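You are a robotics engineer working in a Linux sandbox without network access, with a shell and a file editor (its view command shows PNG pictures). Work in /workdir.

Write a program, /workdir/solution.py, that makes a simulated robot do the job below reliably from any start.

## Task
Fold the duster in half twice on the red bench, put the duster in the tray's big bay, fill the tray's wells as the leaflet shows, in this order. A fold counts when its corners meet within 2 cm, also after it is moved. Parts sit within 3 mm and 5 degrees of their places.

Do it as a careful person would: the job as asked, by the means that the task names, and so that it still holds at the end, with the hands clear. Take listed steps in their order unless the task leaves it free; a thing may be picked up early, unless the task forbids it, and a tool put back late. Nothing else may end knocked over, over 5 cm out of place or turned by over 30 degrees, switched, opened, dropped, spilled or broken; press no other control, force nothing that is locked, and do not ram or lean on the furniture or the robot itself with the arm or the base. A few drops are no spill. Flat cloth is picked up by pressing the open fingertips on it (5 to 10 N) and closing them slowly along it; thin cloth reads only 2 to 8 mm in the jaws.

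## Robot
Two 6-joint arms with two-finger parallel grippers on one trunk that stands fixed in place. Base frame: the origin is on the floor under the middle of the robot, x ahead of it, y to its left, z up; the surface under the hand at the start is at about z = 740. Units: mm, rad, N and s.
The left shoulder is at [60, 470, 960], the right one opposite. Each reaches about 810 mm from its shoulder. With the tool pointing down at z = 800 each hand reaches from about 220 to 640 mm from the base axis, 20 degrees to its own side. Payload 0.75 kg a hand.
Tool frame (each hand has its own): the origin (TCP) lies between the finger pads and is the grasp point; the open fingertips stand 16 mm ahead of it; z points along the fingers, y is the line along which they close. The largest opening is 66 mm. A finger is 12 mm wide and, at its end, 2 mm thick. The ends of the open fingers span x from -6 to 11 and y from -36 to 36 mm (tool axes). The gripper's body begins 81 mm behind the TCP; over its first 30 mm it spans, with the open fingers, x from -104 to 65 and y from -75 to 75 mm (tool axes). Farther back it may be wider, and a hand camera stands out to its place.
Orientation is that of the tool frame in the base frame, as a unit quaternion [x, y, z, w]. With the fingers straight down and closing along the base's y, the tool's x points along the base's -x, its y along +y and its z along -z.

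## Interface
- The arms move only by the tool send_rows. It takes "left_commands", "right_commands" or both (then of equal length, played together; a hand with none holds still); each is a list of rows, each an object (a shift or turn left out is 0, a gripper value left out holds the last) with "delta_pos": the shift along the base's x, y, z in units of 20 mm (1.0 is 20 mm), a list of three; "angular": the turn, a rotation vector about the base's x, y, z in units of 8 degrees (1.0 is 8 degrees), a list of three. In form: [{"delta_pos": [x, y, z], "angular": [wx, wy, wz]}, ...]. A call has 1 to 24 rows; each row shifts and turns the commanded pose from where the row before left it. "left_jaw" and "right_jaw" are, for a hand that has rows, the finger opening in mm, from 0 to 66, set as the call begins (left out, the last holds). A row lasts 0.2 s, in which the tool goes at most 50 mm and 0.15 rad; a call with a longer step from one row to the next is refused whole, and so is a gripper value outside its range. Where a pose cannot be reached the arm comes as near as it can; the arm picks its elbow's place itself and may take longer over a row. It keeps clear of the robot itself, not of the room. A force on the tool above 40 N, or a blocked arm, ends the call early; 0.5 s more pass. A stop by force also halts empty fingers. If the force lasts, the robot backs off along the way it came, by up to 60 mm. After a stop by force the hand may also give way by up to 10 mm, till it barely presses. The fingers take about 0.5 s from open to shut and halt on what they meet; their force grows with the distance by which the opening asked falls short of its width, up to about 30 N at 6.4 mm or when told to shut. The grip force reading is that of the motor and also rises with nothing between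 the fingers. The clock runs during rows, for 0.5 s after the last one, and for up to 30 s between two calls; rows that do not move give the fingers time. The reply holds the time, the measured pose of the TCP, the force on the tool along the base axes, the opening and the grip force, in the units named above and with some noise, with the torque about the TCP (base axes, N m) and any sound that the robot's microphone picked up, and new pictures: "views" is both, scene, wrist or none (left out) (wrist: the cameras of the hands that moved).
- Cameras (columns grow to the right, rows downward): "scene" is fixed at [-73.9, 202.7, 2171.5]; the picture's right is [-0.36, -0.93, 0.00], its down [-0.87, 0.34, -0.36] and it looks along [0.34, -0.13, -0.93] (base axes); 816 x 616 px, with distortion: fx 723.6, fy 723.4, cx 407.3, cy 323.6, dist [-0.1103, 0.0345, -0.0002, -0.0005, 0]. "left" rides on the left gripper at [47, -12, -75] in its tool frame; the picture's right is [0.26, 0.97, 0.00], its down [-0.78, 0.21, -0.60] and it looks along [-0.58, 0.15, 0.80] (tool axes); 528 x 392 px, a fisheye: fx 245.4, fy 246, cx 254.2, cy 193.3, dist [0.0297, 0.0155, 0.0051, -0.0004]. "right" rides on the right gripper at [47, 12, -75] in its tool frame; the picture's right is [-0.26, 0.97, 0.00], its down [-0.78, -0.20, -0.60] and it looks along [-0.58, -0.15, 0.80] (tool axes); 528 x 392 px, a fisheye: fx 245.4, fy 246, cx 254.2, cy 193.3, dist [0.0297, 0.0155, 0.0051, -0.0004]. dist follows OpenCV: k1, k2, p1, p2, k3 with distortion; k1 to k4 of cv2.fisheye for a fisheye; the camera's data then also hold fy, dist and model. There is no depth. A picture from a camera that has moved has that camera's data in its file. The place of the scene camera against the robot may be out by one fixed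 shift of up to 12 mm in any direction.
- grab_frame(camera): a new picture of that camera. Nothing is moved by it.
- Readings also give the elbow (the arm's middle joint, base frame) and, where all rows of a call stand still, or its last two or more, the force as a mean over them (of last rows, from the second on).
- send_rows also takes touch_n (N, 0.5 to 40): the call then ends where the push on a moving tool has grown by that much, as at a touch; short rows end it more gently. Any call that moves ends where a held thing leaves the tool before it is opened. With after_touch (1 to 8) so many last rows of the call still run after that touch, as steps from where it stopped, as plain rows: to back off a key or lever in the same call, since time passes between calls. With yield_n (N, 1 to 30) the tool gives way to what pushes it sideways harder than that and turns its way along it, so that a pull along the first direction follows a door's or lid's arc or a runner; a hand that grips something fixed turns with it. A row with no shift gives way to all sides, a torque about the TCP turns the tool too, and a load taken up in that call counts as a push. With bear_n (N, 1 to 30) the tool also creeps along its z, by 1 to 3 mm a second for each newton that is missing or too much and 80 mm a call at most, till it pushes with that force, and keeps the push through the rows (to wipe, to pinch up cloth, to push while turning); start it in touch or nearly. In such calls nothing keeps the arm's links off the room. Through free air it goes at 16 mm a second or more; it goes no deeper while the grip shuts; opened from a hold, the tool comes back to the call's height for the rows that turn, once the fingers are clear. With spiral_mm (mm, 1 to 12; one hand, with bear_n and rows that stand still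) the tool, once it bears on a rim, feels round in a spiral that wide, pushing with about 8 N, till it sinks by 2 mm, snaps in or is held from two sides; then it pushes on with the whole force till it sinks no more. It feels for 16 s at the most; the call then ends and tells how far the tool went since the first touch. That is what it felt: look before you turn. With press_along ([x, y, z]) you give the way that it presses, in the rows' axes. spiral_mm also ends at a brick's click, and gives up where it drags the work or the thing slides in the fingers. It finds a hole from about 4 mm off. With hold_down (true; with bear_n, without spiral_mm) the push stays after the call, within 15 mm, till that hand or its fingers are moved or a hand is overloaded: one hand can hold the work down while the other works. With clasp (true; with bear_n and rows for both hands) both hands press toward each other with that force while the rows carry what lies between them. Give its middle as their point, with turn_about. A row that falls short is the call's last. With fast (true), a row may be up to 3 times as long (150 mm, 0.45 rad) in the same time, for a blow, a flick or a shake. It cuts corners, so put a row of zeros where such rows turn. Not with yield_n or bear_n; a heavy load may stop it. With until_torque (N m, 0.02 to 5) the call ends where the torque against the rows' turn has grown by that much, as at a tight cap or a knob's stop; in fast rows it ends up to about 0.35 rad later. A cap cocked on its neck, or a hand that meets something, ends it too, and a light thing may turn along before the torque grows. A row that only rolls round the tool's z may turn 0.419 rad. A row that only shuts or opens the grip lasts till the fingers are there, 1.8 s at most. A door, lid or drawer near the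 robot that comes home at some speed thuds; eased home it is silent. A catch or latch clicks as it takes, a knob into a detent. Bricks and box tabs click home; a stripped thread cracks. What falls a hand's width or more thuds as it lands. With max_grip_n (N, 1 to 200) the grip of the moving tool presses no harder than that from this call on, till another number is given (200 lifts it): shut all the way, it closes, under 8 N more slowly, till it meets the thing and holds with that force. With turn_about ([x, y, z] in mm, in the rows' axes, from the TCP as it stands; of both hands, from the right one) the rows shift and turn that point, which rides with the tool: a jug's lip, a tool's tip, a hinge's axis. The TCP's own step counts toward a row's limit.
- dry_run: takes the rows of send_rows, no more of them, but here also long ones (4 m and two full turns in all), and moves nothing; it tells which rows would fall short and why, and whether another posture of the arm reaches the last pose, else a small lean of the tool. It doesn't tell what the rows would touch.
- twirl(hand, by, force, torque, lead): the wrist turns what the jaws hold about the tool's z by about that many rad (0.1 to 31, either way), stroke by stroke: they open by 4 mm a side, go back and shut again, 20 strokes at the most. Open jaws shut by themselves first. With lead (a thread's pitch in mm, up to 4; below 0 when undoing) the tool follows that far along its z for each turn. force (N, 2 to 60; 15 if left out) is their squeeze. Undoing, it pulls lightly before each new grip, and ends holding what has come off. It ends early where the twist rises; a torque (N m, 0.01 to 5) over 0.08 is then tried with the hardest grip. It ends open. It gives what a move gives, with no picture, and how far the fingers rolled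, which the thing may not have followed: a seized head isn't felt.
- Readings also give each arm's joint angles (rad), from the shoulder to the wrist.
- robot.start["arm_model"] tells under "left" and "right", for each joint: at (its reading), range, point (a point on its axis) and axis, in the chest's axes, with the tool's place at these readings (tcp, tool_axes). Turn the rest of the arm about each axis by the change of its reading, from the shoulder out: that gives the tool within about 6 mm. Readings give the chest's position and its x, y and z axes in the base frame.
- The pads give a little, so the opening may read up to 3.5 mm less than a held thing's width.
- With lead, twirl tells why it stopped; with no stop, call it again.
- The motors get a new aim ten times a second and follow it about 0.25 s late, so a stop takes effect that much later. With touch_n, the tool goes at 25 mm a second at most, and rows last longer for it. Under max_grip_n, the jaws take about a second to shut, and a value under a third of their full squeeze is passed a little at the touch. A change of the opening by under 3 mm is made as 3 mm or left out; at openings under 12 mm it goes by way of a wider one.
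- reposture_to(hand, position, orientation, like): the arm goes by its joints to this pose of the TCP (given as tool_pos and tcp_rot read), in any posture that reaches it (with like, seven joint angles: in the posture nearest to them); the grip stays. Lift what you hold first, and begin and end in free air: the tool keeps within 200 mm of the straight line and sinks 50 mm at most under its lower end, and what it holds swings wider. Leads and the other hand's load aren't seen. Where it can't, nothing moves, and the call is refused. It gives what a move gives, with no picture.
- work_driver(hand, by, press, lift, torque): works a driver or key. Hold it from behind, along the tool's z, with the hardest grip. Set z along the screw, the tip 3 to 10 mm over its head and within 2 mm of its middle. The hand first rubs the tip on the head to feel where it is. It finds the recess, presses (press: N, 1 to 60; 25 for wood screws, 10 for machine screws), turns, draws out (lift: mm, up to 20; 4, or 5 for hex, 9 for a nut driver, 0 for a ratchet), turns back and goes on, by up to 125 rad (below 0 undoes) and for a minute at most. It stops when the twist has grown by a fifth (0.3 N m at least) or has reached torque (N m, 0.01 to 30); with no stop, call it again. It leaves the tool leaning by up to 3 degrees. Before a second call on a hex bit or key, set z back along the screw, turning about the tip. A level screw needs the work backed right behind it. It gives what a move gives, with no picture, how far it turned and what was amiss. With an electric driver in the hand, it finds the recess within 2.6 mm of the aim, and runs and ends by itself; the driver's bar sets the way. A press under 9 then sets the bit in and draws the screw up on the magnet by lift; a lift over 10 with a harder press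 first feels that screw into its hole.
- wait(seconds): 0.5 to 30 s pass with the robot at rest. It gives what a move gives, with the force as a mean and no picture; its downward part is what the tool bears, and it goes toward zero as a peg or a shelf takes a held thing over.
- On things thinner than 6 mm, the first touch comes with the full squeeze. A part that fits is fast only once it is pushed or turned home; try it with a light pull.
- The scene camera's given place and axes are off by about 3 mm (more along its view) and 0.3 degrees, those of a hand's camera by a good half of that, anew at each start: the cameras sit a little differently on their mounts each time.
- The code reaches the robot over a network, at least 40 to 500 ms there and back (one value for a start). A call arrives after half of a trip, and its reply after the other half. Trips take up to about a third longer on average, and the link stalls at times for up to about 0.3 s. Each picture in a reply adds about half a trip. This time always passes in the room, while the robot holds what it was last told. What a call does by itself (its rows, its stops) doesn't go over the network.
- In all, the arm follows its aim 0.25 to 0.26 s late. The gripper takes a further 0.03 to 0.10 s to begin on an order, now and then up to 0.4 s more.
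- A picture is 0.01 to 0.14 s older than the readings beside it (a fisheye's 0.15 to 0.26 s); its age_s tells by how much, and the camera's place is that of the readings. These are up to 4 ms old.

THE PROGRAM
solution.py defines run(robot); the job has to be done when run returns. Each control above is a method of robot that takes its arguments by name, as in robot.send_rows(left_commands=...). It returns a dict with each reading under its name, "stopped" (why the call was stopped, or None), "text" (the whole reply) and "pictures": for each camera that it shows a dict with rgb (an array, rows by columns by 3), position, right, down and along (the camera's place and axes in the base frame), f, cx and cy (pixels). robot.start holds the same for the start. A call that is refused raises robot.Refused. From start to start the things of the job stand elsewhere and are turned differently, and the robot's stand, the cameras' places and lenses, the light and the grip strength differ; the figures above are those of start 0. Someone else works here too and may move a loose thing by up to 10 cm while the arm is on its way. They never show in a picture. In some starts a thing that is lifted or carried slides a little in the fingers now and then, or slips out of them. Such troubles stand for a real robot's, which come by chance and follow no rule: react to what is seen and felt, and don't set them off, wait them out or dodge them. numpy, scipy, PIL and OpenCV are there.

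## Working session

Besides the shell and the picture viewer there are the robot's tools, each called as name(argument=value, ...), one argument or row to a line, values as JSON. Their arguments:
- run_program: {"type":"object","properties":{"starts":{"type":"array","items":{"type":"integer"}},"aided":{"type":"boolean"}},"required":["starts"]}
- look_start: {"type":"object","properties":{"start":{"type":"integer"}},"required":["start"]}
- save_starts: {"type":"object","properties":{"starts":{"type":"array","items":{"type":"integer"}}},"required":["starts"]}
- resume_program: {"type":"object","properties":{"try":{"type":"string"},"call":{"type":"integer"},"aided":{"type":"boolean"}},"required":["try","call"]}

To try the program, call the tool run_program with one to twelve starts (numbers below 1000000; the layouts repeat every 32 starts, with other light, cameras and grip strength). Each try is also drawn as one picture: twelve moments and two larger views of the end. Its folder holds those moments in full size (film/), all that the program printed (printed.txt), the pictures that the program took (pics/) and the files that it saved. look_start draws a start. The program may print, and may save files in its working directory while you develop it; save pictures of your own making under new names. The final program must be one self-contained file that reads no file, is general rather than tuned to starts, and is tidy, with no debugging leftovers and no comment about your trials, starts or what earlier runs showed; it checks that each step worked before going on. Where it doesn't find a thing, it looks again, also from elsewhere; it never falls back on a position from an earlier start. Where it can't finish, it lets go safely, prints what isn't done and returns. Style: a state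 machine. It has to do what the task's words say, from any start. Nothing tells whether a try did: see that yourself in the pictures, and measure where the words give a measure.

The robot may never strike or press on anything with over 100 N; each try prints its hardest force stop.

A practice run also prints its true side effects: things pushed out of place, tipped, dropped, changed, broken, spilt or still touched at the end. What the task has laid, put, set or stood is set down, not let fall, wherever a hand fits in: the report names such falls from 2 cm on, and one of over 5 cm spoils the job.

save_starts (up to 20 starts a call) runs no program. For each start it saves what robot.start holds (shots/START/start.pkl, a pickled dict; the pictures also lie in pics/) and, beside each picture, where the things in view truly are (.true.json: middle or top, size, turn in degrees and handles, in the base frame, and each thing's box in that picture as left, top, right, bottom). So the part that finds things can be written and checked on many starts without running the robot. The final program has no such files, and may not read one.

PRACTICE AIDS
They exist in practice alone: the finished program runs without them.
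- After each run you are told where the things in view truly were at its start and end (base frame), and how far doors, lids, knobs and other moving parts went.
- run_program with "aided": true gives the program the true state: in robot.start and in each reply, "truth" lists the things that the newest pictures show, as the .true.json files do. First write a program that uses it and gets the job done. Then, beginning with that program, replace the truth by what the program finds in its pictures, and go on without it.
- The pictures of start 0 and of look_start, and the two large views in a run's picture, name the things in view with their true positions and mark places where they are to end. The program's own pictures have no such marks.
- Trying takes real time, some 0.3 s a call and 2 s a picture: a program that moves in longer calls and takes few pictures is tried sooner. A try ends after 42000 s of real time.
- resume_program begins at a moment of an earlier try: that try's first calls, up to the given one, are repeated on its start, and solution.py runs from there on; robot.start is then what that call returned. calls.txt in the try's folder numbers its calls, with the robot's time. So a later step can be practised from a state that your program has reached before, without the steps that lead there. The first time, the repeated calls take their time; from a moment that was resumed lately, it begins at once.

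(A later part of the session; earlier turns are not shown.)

```bash
cd /workdir/dev && ls -la . src && cat build.sh devtail.py lib.py && wc -l src/*
```

```text
.:
total 13708
drwxr-xr-x 3 agent agent     4096 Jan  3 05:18 .
drwxr-xr-x 8 agent agent     4096 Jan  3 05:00 ..
-rw-r--r-- 1 agent agent     1535 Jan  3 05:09 a1.py
-rw-r--r-- 1 agent agent     1143 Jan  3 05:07 a2.py
-rwxr-xr-x 1 agent agent      654 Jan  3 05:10 build.sh
-rw-r--r-- 1 agent agent     1722 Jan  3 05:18 devtail.py
-rw-r--r-- 1 agent agent     1503 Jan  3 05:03 exp1.py
-rw-r--r-- 1 agent agent     1470 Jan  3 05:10 exp2.py
-rw-r--r-- 1 agent agent     1474 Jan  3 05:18 exp3.py
-rw-r--r-- 1 agent agent     1217 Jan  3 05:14 fing.py
-rw-r--r-- 1 agent agent     4778 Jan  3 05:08 fit.py
-rw-r--r-- 1 agent agent     1106 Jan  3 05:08 fit2.py
-rw-r--r-- 1 agent agent     2064 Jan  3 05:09 fit3.py
-rw-r--r-- 1 agent agent      256 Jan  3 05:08 g.npy
-rw-r--r-- 1 agent agent     1737 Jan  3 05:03 kin.py
-rw-r--r-- 1 agent agent     3305 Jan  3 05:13 lib.py
-rw-r--r-- 1 agent agent 13917176 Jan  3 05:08 poses.pkl
-rw-r--r-- 1 agent agent    33771 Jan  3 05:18 sol.py
drwxr-xr-x 2 agent agent     4096 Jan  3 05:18 src
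-rw-r--r-- 1 agent agent     1060 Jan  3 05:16 t1.py
-rw-r--r-- 1 agent agent     1476 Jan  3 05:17 t2.py

src:
total 52
drwxr-xr-x 2 agent agent  4096 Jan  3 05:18 .
drwxr-xr-x 3 agent agent  4096 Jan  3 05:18 ..
-rw-r--r-- 1 agent agent  1370 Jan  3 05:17 00_head.py
-rw-r--r-- 1 agent agent  4837 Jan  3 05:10 10_geom.py
-rw-r--r-- 1 agent agent 11286 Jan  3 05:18 20_arm.py
-rw-r--r-- 1 agent agent  2465 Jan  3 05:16 25_mask.py
-rw-r--r-- 1 agent agent 10826 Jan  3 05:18 30_world.py
-rw-r--r-- 1 agent agent  2904 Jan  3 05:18 35_survey.py
#!/bin/bash
# build.sh [experiment.py]  -> dev build ; build.sh final -> clean build
cd /workdir/dev
python3 - "$@" <<'P'
import sys,glob,re
src='\n\n'.join(open(f).read().rstrip('\n')+'\n' for f in sorted(glob.glob('src/*.py')))
open('sol.py','w').write(src+'\ndef dbg(*a):\n    if VERBOSE: print(*a)\nVERBOSE=False\ndef keep(*a): pass\n')
if sys.argv[1:]==['final']:
    src=''.join(l for l in src.splitlines(True) if not re.match(r'\s*(dbg|keep)\(',l))
    open('../solution.py','w').write(src)
elif sys.argv[1:]:
    open('../solution.py','w').write(src+open('devtail.py').read()+''.join(open(f).read() for f in sys.argv[1:])+'\nrun=_wrap(run)\n')
P


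# ---- development only
import pickle as _pk, traceback as _tb, time as _time, base64 as _b64, zlib as _zl
_LOG=[];_TXT=open('log.txt','w');_STATE=[]
def dbg(*a):
    with np.printoptions(precision=1,suppress=True,linewidth=200):
        _TXT.write('[%d|%d] '%(len(_LOG)-1,_Rec.n)+' '.join(('%.2f'%x if isinstance(x,(float,np.floating)) else str(x)) for x in a)+'\n');_TXT.flush()
def _pack(r):
    r=dict(r);r.pop('text',None)
    r['pictures']={k:{**p,'rgb':cv2.imencode('.png',np.ascontiguousarray(p['rgb']))[1]} for k,p in r.get('pictures',{}).items()}
    return r
class _Rec:
    n=0
    def __init__(s,robot):
        s._r=robot;s.start=robot.start;s.Refused=robot.Refused;_LOG.append(('start',{},_pack(robot.start)));s.truth={};s._t(robot.start)
    def _t(s,r):
        t=r.get('truth') or []
        for x in (t['things'] if isinstance(t,dict) else t): s.truth[x['name']]=x
    def __getattr__(s,n):
        def f(**k):
            r=getattr(s._r,n)(**k);_LOG.append((n,k,_pack(r)));s._t(r);s.last=r;_Rec.n+=n not in('grab_frame','dry_run')
            for l in r['text'].split('\n'):
                if l and not l.startswith(('t:','left_','right_','chest','picture','truth','taken')) and 'joints allow' not in l: dbg('   >>',l[:250])
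            return r
        return f
def _wrap(main):
    def run(robot):
        try: main(_Rec(robot))
        except Exception: dbg(_tb.format_exc());print(_tb.format_exc()[-600:])
        _pk.dump((_LOG,_STATE),open('log.pkl','wb'))
    return run
def keep(*a): _STATE.append((len(_LOG)-1,_Rec.n)+a)
def restore(rig,c):
    rig.scene_error=np.array(c[2])
    for a,e in zip(rig.arms,c[3:]): a.error=np.array(e);a.resync()
    return Site(np.array(c[0]),np.array(c[1]))
import pickle,json,numpy as np,cv2
def load(s):
    d=pickle.load(open(f'/workdir/shots/{s}/start.pkl','rb'))
    T={}
    for c in ['left','right','scene']:
        for t in json.load(open(f'/workdir/shots/{s}/pics/000_{c}.true.json'))['things']: T[t['name']]=t
    return d,T
def loadpic(path):
    p=json.load(open(path[:-4]+'.json')); p['rgb']=cv2.imread(path)[:,:,::-1].copy(); return p
class Cam:
    def __init__(s,p):
        s.p=np.array(p['position'],float); R=np.array([p['right'],p['down'],p['along']],float).T
        u,_,v=np.linalg.svd(R); s.R=u@v
        s.f=np.array([p['f'],p.get('fy',p['f'])]); s.c=np.array([p['cx'],p['cy']]); s.d=np.array(p['dist'],float); s.fish=p['model']=='fisheye'; s.rgb=p['rgb']
        s.K=np.array([[s.f[0],0,s.c[0]],[0,s.f[1],s.c[1]],[0,0,1]])
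    def proj(s,P):
        P=np.asarray(P,float); q=(P-s.p)@s.R
        if s.fish:
            r=np.hypot(q[...,0],q[...,1])+1e-9; t=np.arctan2(r,q[...,2]); t2=t*t
            td=t*(1+t2*(s.d[0]+t2*(s.d[1]+t2*(s.d[2]+t2*s.d[3]))))
            return q[...,:2]*(td/r)[...,None]*s.f+s.c
        x=q[...,0]/q[...,2]; y=q[...,1]/q[...,2]; r2=x*x+y*y; k1,k2,p1,p2,k3=s.d
        g=1+r2*(k1+r2*(k2+r2*k3))
        return np.stack([x*g+2*p1*x*y+p2*(r2+2*x*x),y*g+p1*(r2+2*y*y)+2*p2*x*y],-1)*s.f+s.c
    def rays(s,uv):
        uv=np.asarray(uv,float); sh=uv.shape[:-1]; a=uv.reshape(-1,1,2)
        n=(cv2.fisheye.undistortPoints(a,s.K,s.d) if s.fish else cv2.undistortPoints(a,s.K,s.d)).reshape(-1,2)
        r=np.c_[n,np.ones(len(n))]; r/=np.linalg.norm(r,axis=1)[:,None]
        return (r@s.R.T).reshape(sh+(3,))
    def hit(s,uv,z):
        r=s.rays(uv); return s.p+r*((z-s.p[2])/r[...,2])[...,None]
    def plane(s,o,u,v,w,h,interp=cv2.INTER_CUBIC):
        P=np.asarray(o,float)+np.arange(w)[None,:,None]*np.asarray(u,float)+np.arange(h)[:,None,None]*np.asarray(v,float)
        m=s.proj(P).astype(np.float32)
        return cv2.remap(s.rgb,m[...,0],m[...,1],interp)
    def top(s,x0,x1,y0,y1,z,res=1.):
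        return s.plane([x1,y1,z],[0,-res,0],[-res,0,0],int((y1-y0)/res),int((x1-x0)/res))
def save(n,rgb): cv2.imwrite('/workdir/tmp/'+n,np.ascontiguousarray(rgb[:,:,::-1]) if rgb.ndim==3 else rgb)
def grid(ims,n):
    ims=list(ims)
    while len(ims)%n: ims.append(np.zeros_like(ims[0]))
    return np.vstack([np.hstack(ims[i:i+n]) for i in range(0,len(ims),n)])
def label(im,t):
    im=np.ascontiguousarray(im); cv2.putText(im,str(t),(3,14),0,.5,(0,255,255),1); return im
import glob
np.set_printoptions(suppress=True,linewidth=180,precision=2)
def rundir(n,s=None):
    return sorted(glob.glob(f'/workdir/runs/{int(n):03d}_start{s if s is not None else "*"}')+glob.glob(f'/workdir/runs/{int(n):03d}_start{s}_*'))[0]
class Log:
    def __init__(s,n,st=None):
        s.dir=rundir(n,st);s.L,s.S=pickle.load(open(s.dir+'/log.pkl','rb'))
    def reply(s,i):
        r=dict(s.L[i][2]);r['pictures']={k:{**p,'rgb':cv2.imdecode(p['rgb'],1)} for k,p in r['pictures'].items()};return r
    def pic(s,i,cam=None):
        P=s.reply(i)['pictures'];return P[cam] if cam else next(iter(P.values()))
    def idx(s,cam,a=0,b=10**9): return [i for i,l in enumerate(s.L) if cam in l[2]['pictures'] and a<=i<=b]
def fitto(im,w,h): return cv2.resize(im,(w,h),interpolation=cv2.INTER_AREA if w<im.shape[1] else cv2.INTER_CUBIC)
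   45 src/00_head.py
  142 src/10_geom.py
  238 src/20_arm.py
   57 src/25_mask.py
  237 src/30_world.py
   58 src/35_survey.py
  777 total
```

```bash
cd /workdir/dev && cat src/00_head.py src/10_geom.py src/20_arm.py
```

```text
"""Pack the wood care kit: spread and fold the duster, stow it, then fill the tray's wells.

Lengths are in mm and angles in rad. Places are given in the base frame; each arm is
calibrated against the bench and the tray, so that its true pose is known.
"""
import copy
import itertools
from dataclasses import dataclass, field

import cv2
import numpy as np
from scipy import ndimage
from scipy.optimize import least_squares
from scipy.spatial.transform import Rotation

BENCH_Z = 740.0
BENCH_SIZE = (700.0, 1300.0)
TRAY_SIZE = (356.0, 232.0)
TRAY_RIM_Z = BENCH_Z + 32
TRAY_PLATE_Z = BENCH_Z + 24
TRAY_FLOOR_Z = BENCH_Z + 8
BIG_BAY = (63.0, 0.0, 214.0, 216.0)     # middle and size in the tray's frame
WELL_BAY = (-111.0, 0.0, 118.0, 216.0)

# The leaflet's plan in the order of its steps: middle and size of each part's well.
WELLS = {
    "soap bottle": (-80.0, -68.0, 38.0),
    "beeswax tin": (-80.0, 0.0, 50.0),
    "oil bottle": (-80.0, 68.0, 38.0),
    "cork rubber": (-145.0, -66.0, 32.0, 48.0),
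    "cream filler stick": (-145.0, -6.0, 20.0, 20.0),
    "red filler stick": (-145.0, 37.0, 20.0, 20.0),
    "black filler stick": (-145.0, 80.0, 20.0, 20.0),
}

HANDS = ("left", "right")
OPEN = 66.0
TIP = 16.0
UP = np.array([0.0, 0.0, 1.0])
DOWN = np.diag([-1.0, 1.0, -1.0])
DEG = np.pi / 180


class Trouble(Exception):
    """A step could not be carried out."""
# ---------------------------------------------------------------- geometry

def rot_z(a):
    c, s = np.cos(a), np.sin(a)
    return np.array([[c, -s, 0], [s, c, 0], [0, 0, 1]])


def rot_y(a):
    c, s = np.cos(a), np.sin(a)
    return np.array([[c, 0, s], [0, 1, 0], [-s, 0, c]])


def turn(vector):
    return cv2.Rodrigues(np.array(vector, float))[0]


def turn_of(matrix):
    return Rotation.from_matrix(matrix).as_rotvec()


def norm(v):
    return np.linalg.norm(v, axis=-1)


def unit(v):
    v = np.asarray(v, float)
    return v / np.maximum(norm(v), 1e-9)[..., None]


def wrap(angle, period=2 * np.pi):
    return (angle + period / 2) % period - period / 2


def heading(v):
    return np.arctan2(v[1], v[0])


def along(angle):
    return np.array([np.cos(angle), np.sin(angle), 0.0])


def at_height(p, z):
    return np.array([p[0], p[1], z], float)


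def attitude(yaw, tilt=(0.0, 0.0, 0.0)):
    """Tool axes: pointing down, the camera facing along yaw, then tipped by a level turn."""
    return turn(tilt) @ rot_z(yaw) @ DOWN


def leaning(direction, angle):
    """The level turn that swings downward fingers toward a heading."""
    return along(direction - np.pi / 2) * angle


def tilt_of(axes):
    z = axes[:, 2]
    return leaning(heading(z), np.arccos(np.clip(-z[2], -1, 1)))


def yaw_of(axes):
    return heading(-(turn(-tilt_of(axes)) @ axes)[:, 0])


def to_world(place, points):
    """Points of a level frame at place = (x, y, yaw) in the base frame."""
    return np.asarray(points, float) @ rot_z(place[2]).T + at_height(place, 0)


def to_local(place, points):
    return (np.asarray(points, float) - at_height(place, 0)) @ rot_z(place[2])


def segment_distance(points, a, b):
    share = np.clip((points - a) @ (b - a) / max((b - a) @ (b - a), 1e-9), 0, 1)
    return norm(points - a - np.multiply.outer(share, b - a))


class View:
    """A picture with its camera's place and lens."""

    def __init__(self, picture):
        self.rgb = np.ascontiguousarray(picture["rgb"])
        self.position = np.array(picture["position"], float)
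        u, _, v = np.linalg.svd(np.array([picture[k] for k in ("right", "down", "along")]).T)
        self.axes = u @ v
        self.focal = np.array([picture["f"], picture.get("fy", picture["f"])], float)
        self.centre = np.array([picture["cx"], picture["cy"]], float)
        self.dist = np.array(picture.get("dist", np.zeros(5)), float)
        self.fisheye = picture.get("model") == "fisheye"
        self.clear = np.ones(self.rgb.shape[:2], np.uint8)
        self.reading = None
        self.tool = None

    def placed(self, position, axes):
        other = copy.copy(self)
        other.position, other.axes = position, axes
        return other

    def nudged(self, change):
        return self.placed(self.position + change[:3], turn(change[3:] * DEG) @ self.axes)

    def project(self, points):
        q = (np.asarray(points, float) - self.position) @ self.axes
        if self.fisheye:
            r = np.hypot(q[..., 0], q[..., 1]) + 1e-9
            t = np.arctan2(r, q[..., 2])
            scale = t * np.polyval([*self.dist[::-1], 1], np.minimum(t * t, 3)) / r
            return q[..., :2] * scale[..., None] * self.focal + self.centre
        depth = np.maximum(q[..., 2], 1)
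        x, y = q[..., 0] / depth, q[..., 1] / depth
        k1, k2, p1, p2, k3 = self.dist
        r2 = np.minimum(x * x + y * y, 1.5)
        gain = 1 + r2 * (k1 + r2 * (k2 + r2 * k3)) + np.clip(2 * (p1 * y + p2 * x), -.1, .1)
        return np.stack([x * gain + p2 * r2, y * gain + p1 * r2], -1) * self.focal + self.centre

    def rays(self, pixels):
        pixels = np.asarray(pixels, float)
        lens = np.array([[self.focal[0], 0, self.centre[0]],
                         [0, self.focal[1], self.centre[1]], [0, 0, 1]])
        undistort = cv2.fisheye.undistortPoints if self.fisheye else cv2.undistortPoints
        flat = undistort(pixels.reshape(-1, 1, 2).copy(), lens, self.dist).reshape(-1, 2)
        rays = unit(np.c_[flat, np.ones(len(flat))]) @ self.axes.T
        return rays.reshape(pixels.shape[:-1] + (3,))

    def hit(self, pixels, z):
        rays = self.rays(pixels)
        reach = (z - self.position[2]) / np.minimum(rays[..., 2], -1e-3)
        return self.position + rays * reach[..., None]

    def sample(self, image, points, mode=cv2.INTER_LINEAR):
        return sample(image, self.project(points), mode)

    def sees(self, points):
        return self.sample(self.clear, points, cv2.INTER_NEAREST) > 0


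def sample(image, pixels, mode=cv2.INTER_LINEAR):
    """Values of an image at an array of pixels; zero outside it."""
    grid = np.clip(pixels, -99, 9999).astype(np.float32)
    values = cv2.remap(image, grid.reshape(-1, grid.shape[-2], 2), None, mode)
    return values.reshape(grid.shape[:-1] + image.shape[2:])
# ---------------------------------------------------------------- arms

UPPER_ARM = np.array([60.0, 0.0, 300.0])
FOREARM = 300.0
HAND_LENGTH = 199.7
JOINT_FRICTION = np.array([2.2, 14.0, 6.5, 1.0, 3.0, 3.0]) * 1e-3   # as lag behind the aim


class Arm:
    """Kinematics of one arm, its readings, and the error between read and true poses.

    The error holds six joint offsets, a shift and turn of the shoulder, and a shift and
    turn of the camera on its mount (mm and degrees).
    """

    def __init__(self, name, start):
        model = start["arm_model"][name]
        self.name = name
        self.side = 1 if name == "left" else -1
        self.shoulder = np.round(start["chest position"]) + model["point"][1]
        self.signs = np.array([-self.side, 1, 1, -self.side, 1, -self.side])
        self.low, self.high = np.delete(model["range"], 2, axis=0).T
        self.error = np.zeros(18)
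        self.lag = np.zeros(6)
        self.read(start)
        self.resync()
        view = View(start["pictures"][name])
        p, axes = self.read_pose
        self.mount = (view.position - p) @ axes, axes.T @ view.axes

    def read(self, reply):
        self.read_pose = (np.array(reply[self.name + "_tool_pos"], float),
                          Rotation.from_quat(reply[self.name + "_tcp_rot"]).as_matrix())
        self.joints = np.delete(reply[self.name + "_joint angles"], 2) * self.signs
        self.gap = reply[self.name + "_finger_gap"]
        self.force = np.array(reply.get(self.name + "_mean force", reply[self.name + "_ft_force"]))
        self.p, self.axes = self.true_pose(*self.read_pose, self.joints)

    def resync(self):
        """Take the pose that the arm has come to rest in as the one it aims at."""
        self.p, self.axes = self.true_pose(*self.read_pose, self.joints)
        self.aim = self.p, self.axes
        self.aim_joints = self.solve(*self.read_pose)
        self.command = self.offset(*self.read_pose, self.aim_joints,
                                   self.sag(self.aim_joints) + self.lag)

    def chain(self, q):
        """Elbow, wrist, TCP and the axes of the forearm's end and of the tool."""
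        axes = rot_z(q[0]) @ rot_y(q[1])
        elbow = self.shoulder + axes @ UPPER_ARM
        fore = axes @ rot_y(q[2]) @ rot_z(q[3])
        wrist = elbow + fore[:, 2] * FOREARM
        tool = fore @ rot_y(q[4]) @ rot_z(q[5])
        return elbow, wrist, wrist + tool[:, 2] * HAND_LENGTH, fore, tool

    def solve(self, p, axes):
        """Joint angles for a read pose; the elbow is straight where it is too far."""
        wrist = p - axes[:, 2] * HAND_LENGTH - self.shoulder
        upper, crook = norm(UPPER_ARM), np.arctan2(UPPER_ARM[0], UPPER_ARM[2])
        cosine = (wrist @ wrist - upper ** 2 - FOREARM ** 2) / (2 * upper * FOREARM)
        bend = np.arccos(np.clip(cosine, -1, 1))
        lift = (np.arctan2(norm(wrist[:2]), wrist[2])
                - np.arctan2(FOREARM * np.sin(bend), upper + FOREARM * np.cos(bend)))
        rest = (rot_z(heading(wrist)) @ rot_y(lift + bend)).T @ axes
        return np.array([heading(wrist), lift - crook, bend + crook, heading(rest[:, 2]),
                         np.arccos(np.clip(rest[2, 2], -1, 1)), np.arctan2(rest[2, 1], -rest[2, 0])])

    def slack(self, p, axes):
        """The least angle by which a true pose keeps the joints off their ends."""
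        q = self.as_read(p, axes)[2]
        return min(*(q - self.low), *(self.high - q), (q[2] - 0.42) / 2, q[4] - 0.12)

    def reaches(self, p, axes):
        return self.slack(p, axes) > 0.02

    def offset(self, p, axes, q, change):
        before, after = self.chain(q), self.chain(q + change)
        return p + after[2] - before[2], after[4] @ before[4].T @ axes

    def sag(self, q):
        """How far the joints' aims must lead for the arm to hang at q."""
        elbow, wrist, _, fore, tool = self.chain(q)
        out, hand = along(q[0]), tool[:, 2] * 100
        moment = np.cross(hand, -UP) @ fore
        return -1e-6 * np.array([
            0, out @ (12 * (elbow - self.shoulder) + 49 * (wrist + hand - self.shoulder)),
            13 * out @ (wrist + hand - elbow), 50 * moment[2], 86 * moment[1], 0])

    def true_pose(self, p, axes, q, error=None):
        error = self.error if error is None else error
        p, axes = self.offset(p, axes, q, error[:6] * DEG)
        base = turn(error[9:12] * DEG)
        return self.shoulder + error[6:9] + base @ (p - self.shoulder), base @ axes

    def as_read(self, p, axes):
        """The readings (place, axes, joints) at which the tool truly has this pose."""
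        read_p, read_axes = p, axes
        for _ in range(3):
            got_p, got_axes = self.true_pose(read_p, read_axes, self.solve(read_p, read_axes))
            read_p, read_axes = read_p + p - got_p, read_axes @ got_axes.T @ axes
        read_axes = turn(turn_of(read_axes))
        return read_p, read_axes, self.solve(read_p, read_axes)

    def locate(self, view, error=None):
        """The view of this hand's camera from where it truly was."""
        error = self.error if error is None else error
        p, axes = self.true_pose(*view.reading, error)
        view = view.placed(p + axes @ (self.mount[0] + error[12:15]),
                           axes @ turn(error[15:] * DEG) @ self.mount[1])
        view.tool = p, axes
        return view

    def view(self, picture):
        view = View(picture)
        axes = view.axes @ self.mount[1].T
        view.reading = view.position - axes @ self.mount[0], axes, self.joints
        view.clear = finger_free(view.placed(*self.mount), self.gap)
        return self.locate(view)

    def bearing(self, p):
        return heading(p - self.shoulder)

    def eased(self, p, yaw, tilt=(0.0, 0.0, 0.0), most=60 * DEG, tip=0.0):
        """The pose with the point tip mm ahead of the TCP at p, leaning outward as little as
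        it must beyond the given tilt; None where it is out of reach."""
        for lean in np.arange(0, most + 1e-6, 2.5 * DEG):
            axes = attitude(yaw, tilt + leaning(self.bearing(p), lean))
            if self.reaches(p - axes[:, 2] * tip, axes):
                return p - axes[:, 2] * tip, axes
        return None

    def gazing(self, p, target, below=22 * DEG):
        """A pose at p whose camera has the target this far off the fingers' direction."""
        sight = np.asarray(target, float) - p
        slope = np.arctan2(norm(sight[:2]) + 47, 75 - sight[2])
        return self.eased(np.array(p, float), heading(sight), leaning(heading(sight), slope - below))

    @property
    def rest(self):
        return np.array([270.0, self.side * 490.0, 1010.0]), attitude(0)

    def spell(self, p, axes):
        """A pose as seven numbers that can be blended without passing the wrist's end."""
        bearing = self.bearing(p)
        return np.r_[p, bearing + wrap(yaw_of(axes) - bearing), tilt_of(axes)]

    def row_to(self, p, axes):
        """The row that brings the tool to a true pose, allowing for sag and friction."""
        read_p, read_axes, q = self.as_read(p, axes)
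        self.lag = np.clip(self.lag + 12 * (q - self.aim_joints), -JOINT_FRICTION, JOINT_FRICTION)
        command = self.offset(read_p, read_axes, q, self.sag(q) + self.lag)
        row = np.r_[command[0] - self.command[0], turn_of(command[1] @ self.command[1].T)]
        self.aim, self.aim_joints, self.command = (p, axes), q, command
        return row


class Rig:
    """Moves the arms between true poses and takes pictures."""

    def __init__(self, robot):
        self.robot = robot
        self.left, self.right = (Arm(name, robot.start) for name in HANDS)
        self.arms = self.left, self.right
        self.scene_error = np.zeros(6)
        self.halt = None

    def take(self, reply):
        for arm in self.arms:
            arm.read(reply)
        short = [key for key in reply if "out of reach" in key]
        self.halt = reply["stopped"] or (short[0] if short else None)

    def send(self, rows, jaws=None, **options):
        """Play rows (arm -> array) in as many calls as it takes; False if they were cut short."""
        for arm, gap in (jaws or {}).items():
            options[arm.name + "_jaw"] = float(np.clip(gap, 0, OPEN))
        count = len(next(iter(rows.values())))
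        for part in np.array_split(np.arange(count), -(-count // 24)):
            for arm, table in rows.items():
                options[arm.name + "_commands"] = [
                    {"delta_pos": (row[:3] / 20).tolist(), "angular": (row[3:] / (8 * DEG)).tolist()}
                    for row in np.asarray(table, float)[part]]
            self.take(self.robot.send_rows(**options))
            if self.halt:
                for arm in rows:
                    arm.resync()
                return False
        return True

    def move(self, routes, speed=180.0, jaws=None, free=True, rest=1, **options):
        """Lead arms through their waypoints (arm -> list of true poses), keeping in step.

        After a free move the arm is taken to be where it was aimed, so that the next move
        makes up for what it missed. Without free, a miss stays on as a push.
        """
        rows = {arm: [] for arm in routes}
        marks = {arm: [arm.spell(*pose) for pose in (arm.aim, *route)]
                 for arm, route in routes.items()}
        for leg in range(len(next(iter(routes.values())))):
            spans = {arm: mark[leg + 1] - mark[leg] for arm, mark in marks.items()}
            count = int(np.ceil(max(max(norm(s[:3]) / (0.2 * speed), norm(s[3:]) / 0.125, 0.5)
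                                    for s in spans.values())))
            for step in range(1, count + 1):
                now = {arm: marks[arm][leg] + span * step / count for arm, span in spans.items()}
                row = {arm: arm.row_to(m[:3], attitude(m[3], m[4:])) for arm, m in now.items()}
                pieces = 1 + int(max(max(norm(r[:3]) / 49, norm(r[3:]) / 0.148) for r in row.values()))
                for arm in routes:
                    rows[arm] += [row[arm] / pieces] * pieces
        done = self.send({arm: table + [np.zeros(6)] * rest for arm, table in rows.items()},
                         jaws, **options)
        if free:
            for arm in routes:
                arm.resync()
        return done

    def settle(self, poses, within=1.5, tries=3):
        """Correct arms in free air (arm -> true pose) till they are there."""
        for _ in range(tries):
            off = {arm: [pose] for arm, pose in poses.items()
                   if norm(arm.p - pose[0]) > within
                   or norm(turn_of(pose[1] @ arm.axes.T)) > within * 0.7 * DEG}
            if not off:
                return
            self.move(off)

    def grip(self, jaws, rows=3, **options):
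        return self.send({arm: np.zeros((rows, 6)) for arm in jaws}, jaws, **options)

    def look(self, arm):
        return arm.view(self.robot.grab_frame(camera=arm.name)["pictures"][arm.name])

    def scene_view(self, picture):
        view = View(picture).nudged(self.scene_error)
        view.clear = arm_free(view, {arm: arm.joints for arm in self.arms})
        return view

    def overview(self):
        return self.scene_view(self.robot.grab_frame(camera="scene")["pictures"]["scene"])
```

```bash
cd /workdir/dev && cat src/25_mask.py src/30_world.py src/35_survey.py exp3.py
```

```text
# ---------------------------------------------------------------- what the robot hides

# Two convex pieces of a finger in tool axes, y counted outward from its pad.
FINGER = (
    np.array([(6, 0, 17), (-7, 0, 17), (6, 5, 17), (-7, 5, 17),
              (32, 1, -58), (-22, 1, -58), (16, 24, -25), (-14, 24, -25)], float),
    np.array([(19, 12, -20), (12, 32, -20), (-14, 34, -17), (15, 43, -28), (-16, 43, -28),
              (24, 38, -75), (-24, 38, -75), (36, 0, -75), (-24, 0, -75)], float),
)
BALL = unit([v for v in itertools.product((-1, 0, 1), repeat=3) if any(v)])


def box_corners(*spans):
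    return np.array(list(itertools.product(*spans)), float)


GRIPPER = (box_corners((-35, 65), (-78, 78), (-200, -70)),
           box_corners((-135, 0), (-35, 35), (-190, -80)),
           np.r_[box_corners((-25, 36), (-72, 72), (-75, -20)),
                 box_corners((-8, 8), (-38, 38), (17,))])


def paint_hull(mask, view, corners, value=0):
    pixels = view.project(corners)
    if view.fisheye:
        if ((corners - view.position) @ view.axes[:, 2]).min() < -20:
            return
        pixels = view.project((corners[:, None] + corners[None]).reshape(-1, 3) / 2)
    cv2.fillConvexPoly(mask, cv2.convexHull(np.clip(pixels, -9999, 9999).astype(np.int32)), value)


def finger_free(view, gap):
    """The pixels of a hand's camera (placed in tool axes) that show the room."""
    rows, columns = np.indices(view.clear.shape)
    mask = (np.hypot(columns - view.centre[0], rows - view.centre[1]) < 1.12 * view.focal[0])
    mask = mask.astype(np.uint8)
    for piece, side in itertools.product(FINGER, (1, -1)):
        paint_hull(mask, view, (piece + [0, gap / 2, 0]) * [1, side, 1])
    mask[-28:] = 0
    return cv2.erode(mask, disc(6), borderValue=0)


def arm_free(view, postures):
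    """The clear pixels of a view that arms at these joint angles leave uncovered."""
    mask = view.clear.copy()
    for arm, q in postures.items():
        elbow, wrist, tcp, _, axes = arm.chain(q)
        for a, b, radius in ((arm.shoulder - 100 * UP, arm.shoulder, 85),
                             (arm.shoulder, elbow, 75), (elbow, elbow, 105), (elbow, wrist, 58)):
            paint_hull(mask, view, np.r_[a + BALL * radius, b + BALL * radius])
        for piece in GRIPPER:
            paint_hull(mask, view, tcp + piece @ axes.T)
    return mask


def disc(radius):
    return cv2.getStructuringElement(cv2.MORPH_ELLIPSE, (2 * int(radius) + 1,) * 2)
# ---------------------------------------------------------------- colours and edges

def hues(rgb):
    """Log red-to-green and green-to-blue ratios, which shade leaves nearly unchanged."""
    level = np.log(np.asarray(rgb, np.float32) + 2)
    return level[..., 0] - level[..., 1], level[..., 1] - level[..., 2]


def is_bench(rgb):
    red, yellow = hues(rgb)
    return (red > 0.27) & (red < 0.62) & (abs(yellow - 0.03) < 0.17)


def is_wood(rgb):
    red, yellow = hues(rgb)
    return (red > 0.05) & (red < 0.3) & (yellow > 0.18) & (yellow < 0.58)


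def balanced(view):
    """The picture in the colours of a standard light, taken from the bench's paint."""
    rgb = view.rgb.astype(np.float32)
    small = cv2.blur(rgb, (3, 3))[::4, ::4]
    paint = small[is_bench(small) & (view.clear[::4, ::4] > 0) & (small[..., 0] > 45)]
    if len(paint) < 150:
        return rgb
    gain = np.array([100, 65, 63.5]) / np.median(paint, axis=0)
    level = gain.mean()
    return rgb * (np.clip(gain / level, 0.9, 1.1) * np.clip(level, 0.7, 1.45)).astype(np.float32)


def line_edge(a, b, normal, count, trim):
    """Samples of a straight edge: point, direction, and normal toward the brighter side."""
    a, b = np.asarray(a, float), np.asarray(b, float)
    way = unit(b - a)
    points = np.linspace(a + way * trim, b - way * trim, count)
    return np.stack([points, np.tile(way, (count, 1)), np.tile(normal, (count, 1))], 1)


def rectangle_edges(x, y, length, width, z, count, trim, outward=1):
    corners = np.array([(1, -1, 0), (1, 1, 0), (-1, 1, 0), (-1, -1, 0)]) * [length / 2, width / 2, 0]
    return np.concatenate([
        line_edge(corners[i] + [x, y, z], corners[(i + 1) % 4] + [x, y, z],
                  along(i * np.pi / 2) * outward, count, trim) for i in range(4)])


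def circle_edges(x, y, diameter, z, count):
    normals = np.array([along(a) for a in np.arange(count) * 2 * np.pi / count])
    return np.stack([normals * diameter / 2 + [x, y, z], np.cross(UP, normals), normals], 1)


BENCH_EDGES = rectangle_edges(0, 0, *BENCH_SIZE, BENCH_Z, 70, 10, outward=-1)
TRAY_OUTER_EDGES = rectangle_edges(0, 0, *TRAY_SIZE, TRAY_RIM_Z, 20, 8, outward=-1)
TRAY_INNER_EDGES = np.concatenate(
    [circle_edges(*well, TRAY_PLATE_Z, 24) if len(well) == 3
     else rectangle_edges(*well, TRAY_PLATE_Z, 5, 3) for well in WELLS.values()]
    + [rectangle_edges(*bay, TRAY_RIM_Z, 14, 8) for bay in (BIG_BAY, WELL_BAY)])


def snap(view, image, edges, reach, least):
    """Find, within reach pixels of each edge sample, where the image rises along its normal.

    Returns which samples were found, and their pixels and image normals.
    """
    start = view.project(edges[:, 0])
    way = unit(view.project(edges[:, 0] + edges[:, 1]) - start)
    normal = np.c_[way[:, 1], -way[:, 0]]
    normal *= np.sign((normal * (view.project(edges[:, 0] + edges[:, 2]) - start)).sum(1))[:, None]
    steps = np.arange(-reach - 1.5, reach + 1.6, 0.5)
    line = start[:, None] + normal[:, None] * steps[:, None]
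    profile = sum(sample(image, line + k * way[:, None], cv2.INTER_CUBIC) for k in (-1.2, 0, 1.2)) / 3
    clear = sample(view.clear, line, cv2.INTER_NEAREST)[:, 2:-2]
    rise, steps = profile[:, 4:] - profile[:, :-4], steps[2:-2]
    best = np.argmax((rise * clear * np.exp(-0.5 * (steps / reach) ** 2))[:, 1:-1], 1) + 1
    each = np.arange(len(best))
    before, peak, after = rise[each, best - 1], rise[each, best], rise[each, best + 1]
    shift = steps[best] + 0.25 * np.clip(
        (before - after) / np.minimum(before - 2 * peak + after, -1e-6), -2, 2)
    found = (clear[each, best] > 0) & (clear[:, len(steps) // 2] > 0) & (peak > least)
    return found, (start + normal * shift[:, None])[found], normal[found]


def improve(blocks, x, mean, spread, scale, steps=1):
    """Robust Gauss-Newton steps. Each block is (indices of x, residuals of these values)."""
    x = np.array(x, float)
    for _ in range(steps):
        matrix, vector = np.diag(1 / spread ** 2), (x - mean) / spread ** 2
        for indices, residuals in blocks:
            now = residuals(x[indices])
            slopes = np.array([(residuals(x[indices] + step) - now) / step.sum()
                               for step in np.diag(spread[indices] * 1e-3)])
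            weighted = slopes / (1 + (now / scale) ** 2)
            matrix[np.ix_(indices, indices)] += weighted @ slopes.T
            vector[indices] += weighted @ now
        x -= np.linalg.solve(matrix, vector)
    return x


# ---------------------------------------------------------------- bench, tray and calibration

class Grid:
    """A level raster over the bench; rows run along x and columns along y."""

    def __init__(self, xs, ys, step):
        self.origin, self.step = np.array([xs[0], ys[0]], float), step
        self.xy = np.stack(np.meshgrid(np.arange(*xs, step), np.arange(*ys, step), indexing="ij"), -1)

    def points(self, z):
        return np.dstack([self.xy, np.full(self.xy.shape[:2], z)])

    def cell(self, points):
        """(column, row) of points, as pixels of an image on this grid."""
        return ((np.asarray(points)[..., :2] - self.origin) / self.step)[..., ::-1]

    def place(self, cells):
        return self.origin + np.asarray(cells, float)[..., ::-1] * self.step


def match_shape(grid, evidence, shape, radius, yaws):
    """The best score and place (x, y, yaw) of a weight pattern shape(local points)."""
    patch = Grid((-radius, radius + 1), (-radius, radius + 1), grid.step).points(0)
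    best = -np.inf, None
    for yaw in yaws:
        weights = shape(patch @ rot_z(yaw)).astype(np.float32)
        scores = cv2.filter2D(evidence.astype(np.float32), -1, weights / abs(weights).sum(),
                              borderType=cv2.BORDER_CONSTANT)
        _, score, _, cell = cv2.minMaxLoc(scores)
        if score > best[0]:
            best = score, np.array([*grid.place(cell), yaw])
    return best


def outside_by(points, x, y, *size):
    """How far points lie outside a circle or a rectangle; negative inside."""
    if len(size) == 1:
        return norm(points[..., :2] - [x, y]) - size[0] / 2
    return (abs(points[..., :2] - [x, y]) - np.array(size) / 2).max(-1)


def colour_evidence(views, points, test):
    """Between 1 where all views show the colour at these points and -1 where none does."""
    seen = [view.sees(points) for view in views]
    votes = sum((2.0 * test(view.sample(cv2.blur(balanced(view), (3, 3)), points)) - 1) * sees
                for view, sees in zip(views, seen))
    return votes / np.maximum(np.sum(seen, axis=0), 1)


def find_bench(views):
    def shape(p):
        out = outside_by(p, 0, 0, *BENCH_SIZE)
        return np.where(out < 0, 0.1 + 0.9 * (out > -60), -1.0 * (out < 60))

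    grid = Grid((0, 1300), (-1100, 1100), 10)
    evidence = colour_evidence(views, grid.points(BENCH_Z), is_bench)
    score, place = match_shape(grid, evidence, shape, 800, np.arange(-30, 31, 1.5) * DEG)
    return place if score > 0.25 else None


def find_tray(views):
    def shape(p):
        out = outside_by(p, 0, 0, *TRAY_SIZE)
        return np.where(out < 0, 0.3 + 0.7 * (out > -24), -1.0 * (out < 24))

    def well_brightness(place):
        wells = to_world(place, [(x, y, TRAY_PLATE_Z) for x, y, *_ in WELLS.values()])
        seen = [view.sample(balanced(view)[..., 0], wells)[view.sees(wells)] for view in views]
        return np.mean(np.r_[np.concatenate(seen), 100])

    grid = Grid((150, 1100), (-900, 900), 4)
    evidence = colour_evidence(views, grid.points(TRAY_PLATE_Z - 6), is_wood)
    score, place = match_shape(grid, evidence, shape, 244, np.arange(-90, 90, 2) * DEG)
    if score < 0.45:
        return None
    return min(place, place + [0, 0, np.pi], key=well_brightness)


def edge_images(view):
    """Images in which the bench's paint, the tray's wood and plain light stand out."""
    rgb = cv2.GaussianBlur(balanced(view), (0, 0), 0.7)
    light = rgb ** 1.7 / 43
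    return light[..., 0] - light[..., 1], light[..., 1] - 0.48 * light[..., 0], light.mean(2)


def landmark_residuals(view, images, bench, tray, reach):
    """Match the bench's and tray's edges; gives residuals(view, bench, tray) in pixels."""
    def behind(edges, place):
        return ((to_local(place, view.position) - edges[:, 0]) * edges[:, 2]).sum(1) > 3

    def match(edges, place, image, least):
        world = edges @ rot_z(place[2]).T
        world[:, 0, :2] += place[:2]
        found, pixels, normals = snap(view, image, world, reach, least)
        return edges[found, 0], pixels, normals

    outline = TRAY_OUTER_EDGES.copy()
    outline[~behind(outline, tray), 0, 2] = BENCH_Z
    groups = [match(BENCH_EDGES[behind(BENCH_EDGES, bench)], bench, images[0], 3),
              match(outline if reach > 4 else outline[behind(outline, tray)], tray, images[1], 4)]
    if reach <= 6:
        groups.append(match(TRAY_INNER_EDGES, tray, images[2], 6))
    on_bench, on_tray = groups[0][0], np.concatenate([g[0] for g in groups[1:]])
    pixels, normals = (np.concatenate([g[k] for g in groups]) for k in (1, 2))

    def residuals(view, bench, tray):
        points = np.r_[to_world(bench, on_bench), to_world(tray, on_tray)]
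        return ((view.project(points) - pixels) * normals).sum(1)
    return residuals


ARM_SPREAD = np.r_[[1.0, 1.0, 1.0, 3.0, 2.0, 3.0], [3.0] * 3, [0.3] * 3, [2.0] * 3, [0.2] * 3]


def calibrate(rig, scene, hand_views, bench, tray):
    """Fit both arms' errors, the scene camera and the two places to all pictures at once.

    Returns the bench's and tray's places and each picture's typical miss in pixels.
    """
    x = np.r_[bench, tray, np.zeros(42)]
    mean = x.copy()
    spread = np.r_[[30, 30, 0.1] * 2, [8.0] * 3, [0.4] * 3, ARM_SPREAD, ARM_SPREAD]
    shots = [(np.r_[:12], scene.nudged, edge_images(scene))]
    for arm, view in hand_views:
        first = 12 + 18 * rig.arms.index(arm)
        shots.append((np.r_[:6, first:first + 18],
                      lambda error, arm=arm, view=view: arm.locate(view, error), edge_images(view)))
    for reach in (36, 30, 22, 14, 9, 6, 4, 3, 2):
        blocks = []
        for indices, placed, images in shots:
            misses = landmark_residuals(placed(x[indices][6:]), images, x[:3], x[3:6],
                                        reach if len(indices) > 12 else min(reach, 10))
            blocks.append((indices, lambda v, misses=misses, placed=placed:
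                           misses(placed(v[6:]), v[:3], v[3:6])))
        x = improve(blocks, x, mean, spread / max(1, reach / 6), max(0.5, reach / 5), steps=2)
    rig.scene_error = rig.scene_error + x[6:12]
    for arm, error in zip(rig.arms, (x[12:30], x[30:])):
        arm.error = error
        arm.resync()
    return x[:3], x[3:6], np.array([np.median(np.r_[abs(f(x[i])), 0]) for i, f in blocks])
class Site:
    """Where the bench and the tray are."""

    def __init__(self, bench, tray):
        self.bench, self.tray = bench, tray

    def on_bench(self, x, y, z=BENCH_Z):
        return to_world(self.bench, (x, y, z))

    def on_tray(self, x, y, z=TRAY_PLATE_Z):
        return to_world(self.tray, (x, y, z))


def take_views(rig, poses):
    poses = {arm: [pose] for arm, pose in poses.items() if pose is not None}
    if poses:
        rig.move(poses, speed=220, rest=2)
    return [(arm, rig.look(arm)) for arm in poses]


def calibration_tour(rig, site):
    """Pairs of poses, spread over where the hands will work, that face the landmarks."""
    wells, bay = site.on_tray(-110, 0), site.on_tray(30, 0)
    near_left, far_left = site.on_bench(-300, 600), site.on_bench(300, 600)
    middle = site.on_bench(-330, 0)
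    left = [((-250, 130, 930), wells), ((-120, 200, 1010), wells), ((-240, 420, 920), near_left),
            ((-80, 480, 920), near_left), ((60, 440, 930), far_left), ((-40, 260, 900), middle),
            ((-290, 300, 900), middle), ((-300, 560, 900), far_left), ((0, 300, 900), far_left)]
    right = [((-150, -110, 880), wells), ((-40, -100, 880), wells), ((-170, 0, 840), wells),
             ((-130, 90, 850), wells), ((-160, 230, 890), wells), ((-30, 250, 900), wells),
             ((20, 60, 870), wells), ((-190, 60, 960), bay), ((-140, 340, 920), bay)]
    for (a, a_target), (b, b_target) in zip(left, right):
        yield {rig.left: rig.left.gazing(site.on_bench(*a), a_target),
               rig.right: rig.right.gazing(site.on_tray(*b), b_target)}


def survey(rig):
    """Find the bench and the tray and calibrate the arms against them."""
    views = []
    for rounds in ([(370, 270, -45), (340, 440, 20)], [(440, 230, 0), (300, 350, -80)]):
        for x, y, yaw in rounds:
            views += take_views(rig, {arm: arm.eased(np.array([x, arm.side * y, 1040.0]),
                                                     arm.side * yaw * DEG) for arm in rig.arms})
        views += take_views(rig, {arm: arm.rest for arm in rig.arms})
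        scene = rig.overview()
        seen = [scene, scene] + [view for _, view in views]
        site = Site(find_bench(seen), find_tray(seen))
        dbg("coarse", site.bench, site.tray)
        if site.bench is None or site.tray is None:
            continue
        for poses in calibration_tour(rig, site):
            views += take_views(rig, poses)
        site.bench, site.tray, misses = calibrate(rig, scene, views, site.bench, site.tray)
        dbg("fine", site.bench, site.tray, misses * 10, rig.scene_error, rig.left.error, rig.right.error)
        keep("calib", site.bench, site.tray, rig.scene_error, rig.left.error, rig.right.error)
        if np.percentile(misses, 75) < 0.6:
            return site, [arm.locate(view) for arm, view in views]
    raise Trouble("the bench and the tray were not found")
def run(robot):
    g=Rig(robot);L,R=g.arms
    site,_=survey(g)
    def tr(tag=''):
        d=robot.truth['duster'];dbg(tag,np.array(d['own_corners']).astype(int).tolist(),d['lies_open'],d['top_z']);return np.array(d['own_corners']),np.array(d['centre'])
    def see():
        c=at_height(tr()[1],740)
        take_views(g,{a:a.gazing(c+[-70,a.side*190,290],c) for a in g.arms});g.overview();return tr('see')
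    C,c=see()
    g.move({L:[L.rest]})
    d=unit(at_height(c-C[2],0));p=at_height(C[2]+d*22,741)
    yaw=R.bearing(p)+wrap(heading(d)-R.bearing(p),np.pi)
    P=R.eased(p,yaw,tip=TIP);ax=P[1]
    g.move({R:[(P[0]+UP*60,ax)]},jaws={R:50});g.settle({R:(P[0]+UP*60,ax)});g.look(R)
    g.move({R:[(P[0]-UP*6,ax)]},speed=60,free=False);dbg(R.p-P[0],R.force)
    g.grip({R:0},rows=6,max_grip_n=40);dbg('gap',R.gap);g.look(R)
    H=np.array([375,-130,1110.])
    g.move({R:[(P[0]+UP*60,ax),(H,attitude(-1))]},speed=120)
    g.move({L:[L.gazing([330,130,930],H-UP*200,below=15*DEG)]})
    for k in range(6):
        g.move({R:[(H,attitude(-1+k*.7))]},rest=5);g.look(L);tr('hang')
    g.move({L:[L.rest]})
    g.move({R:[R.eased(np.array([520,-10,1090.]),2.,most=1.5)]},speed=100)
    g.move({R:[R.eased(np.array([520,0,1040.]),2.,most=1.5),R.eased(np.array([330,-100,900.]),2.),R.eased(np.array([265,-140,800.]),2.)]},speed=80)
    g.overview();tr('laid')
    g.move({R:[R.eased(np.array([265,-140,765.]),2.)]});g.grip({R:66});g.move({R:[(R.p+UP*100,R.axes)]})
    see()
```

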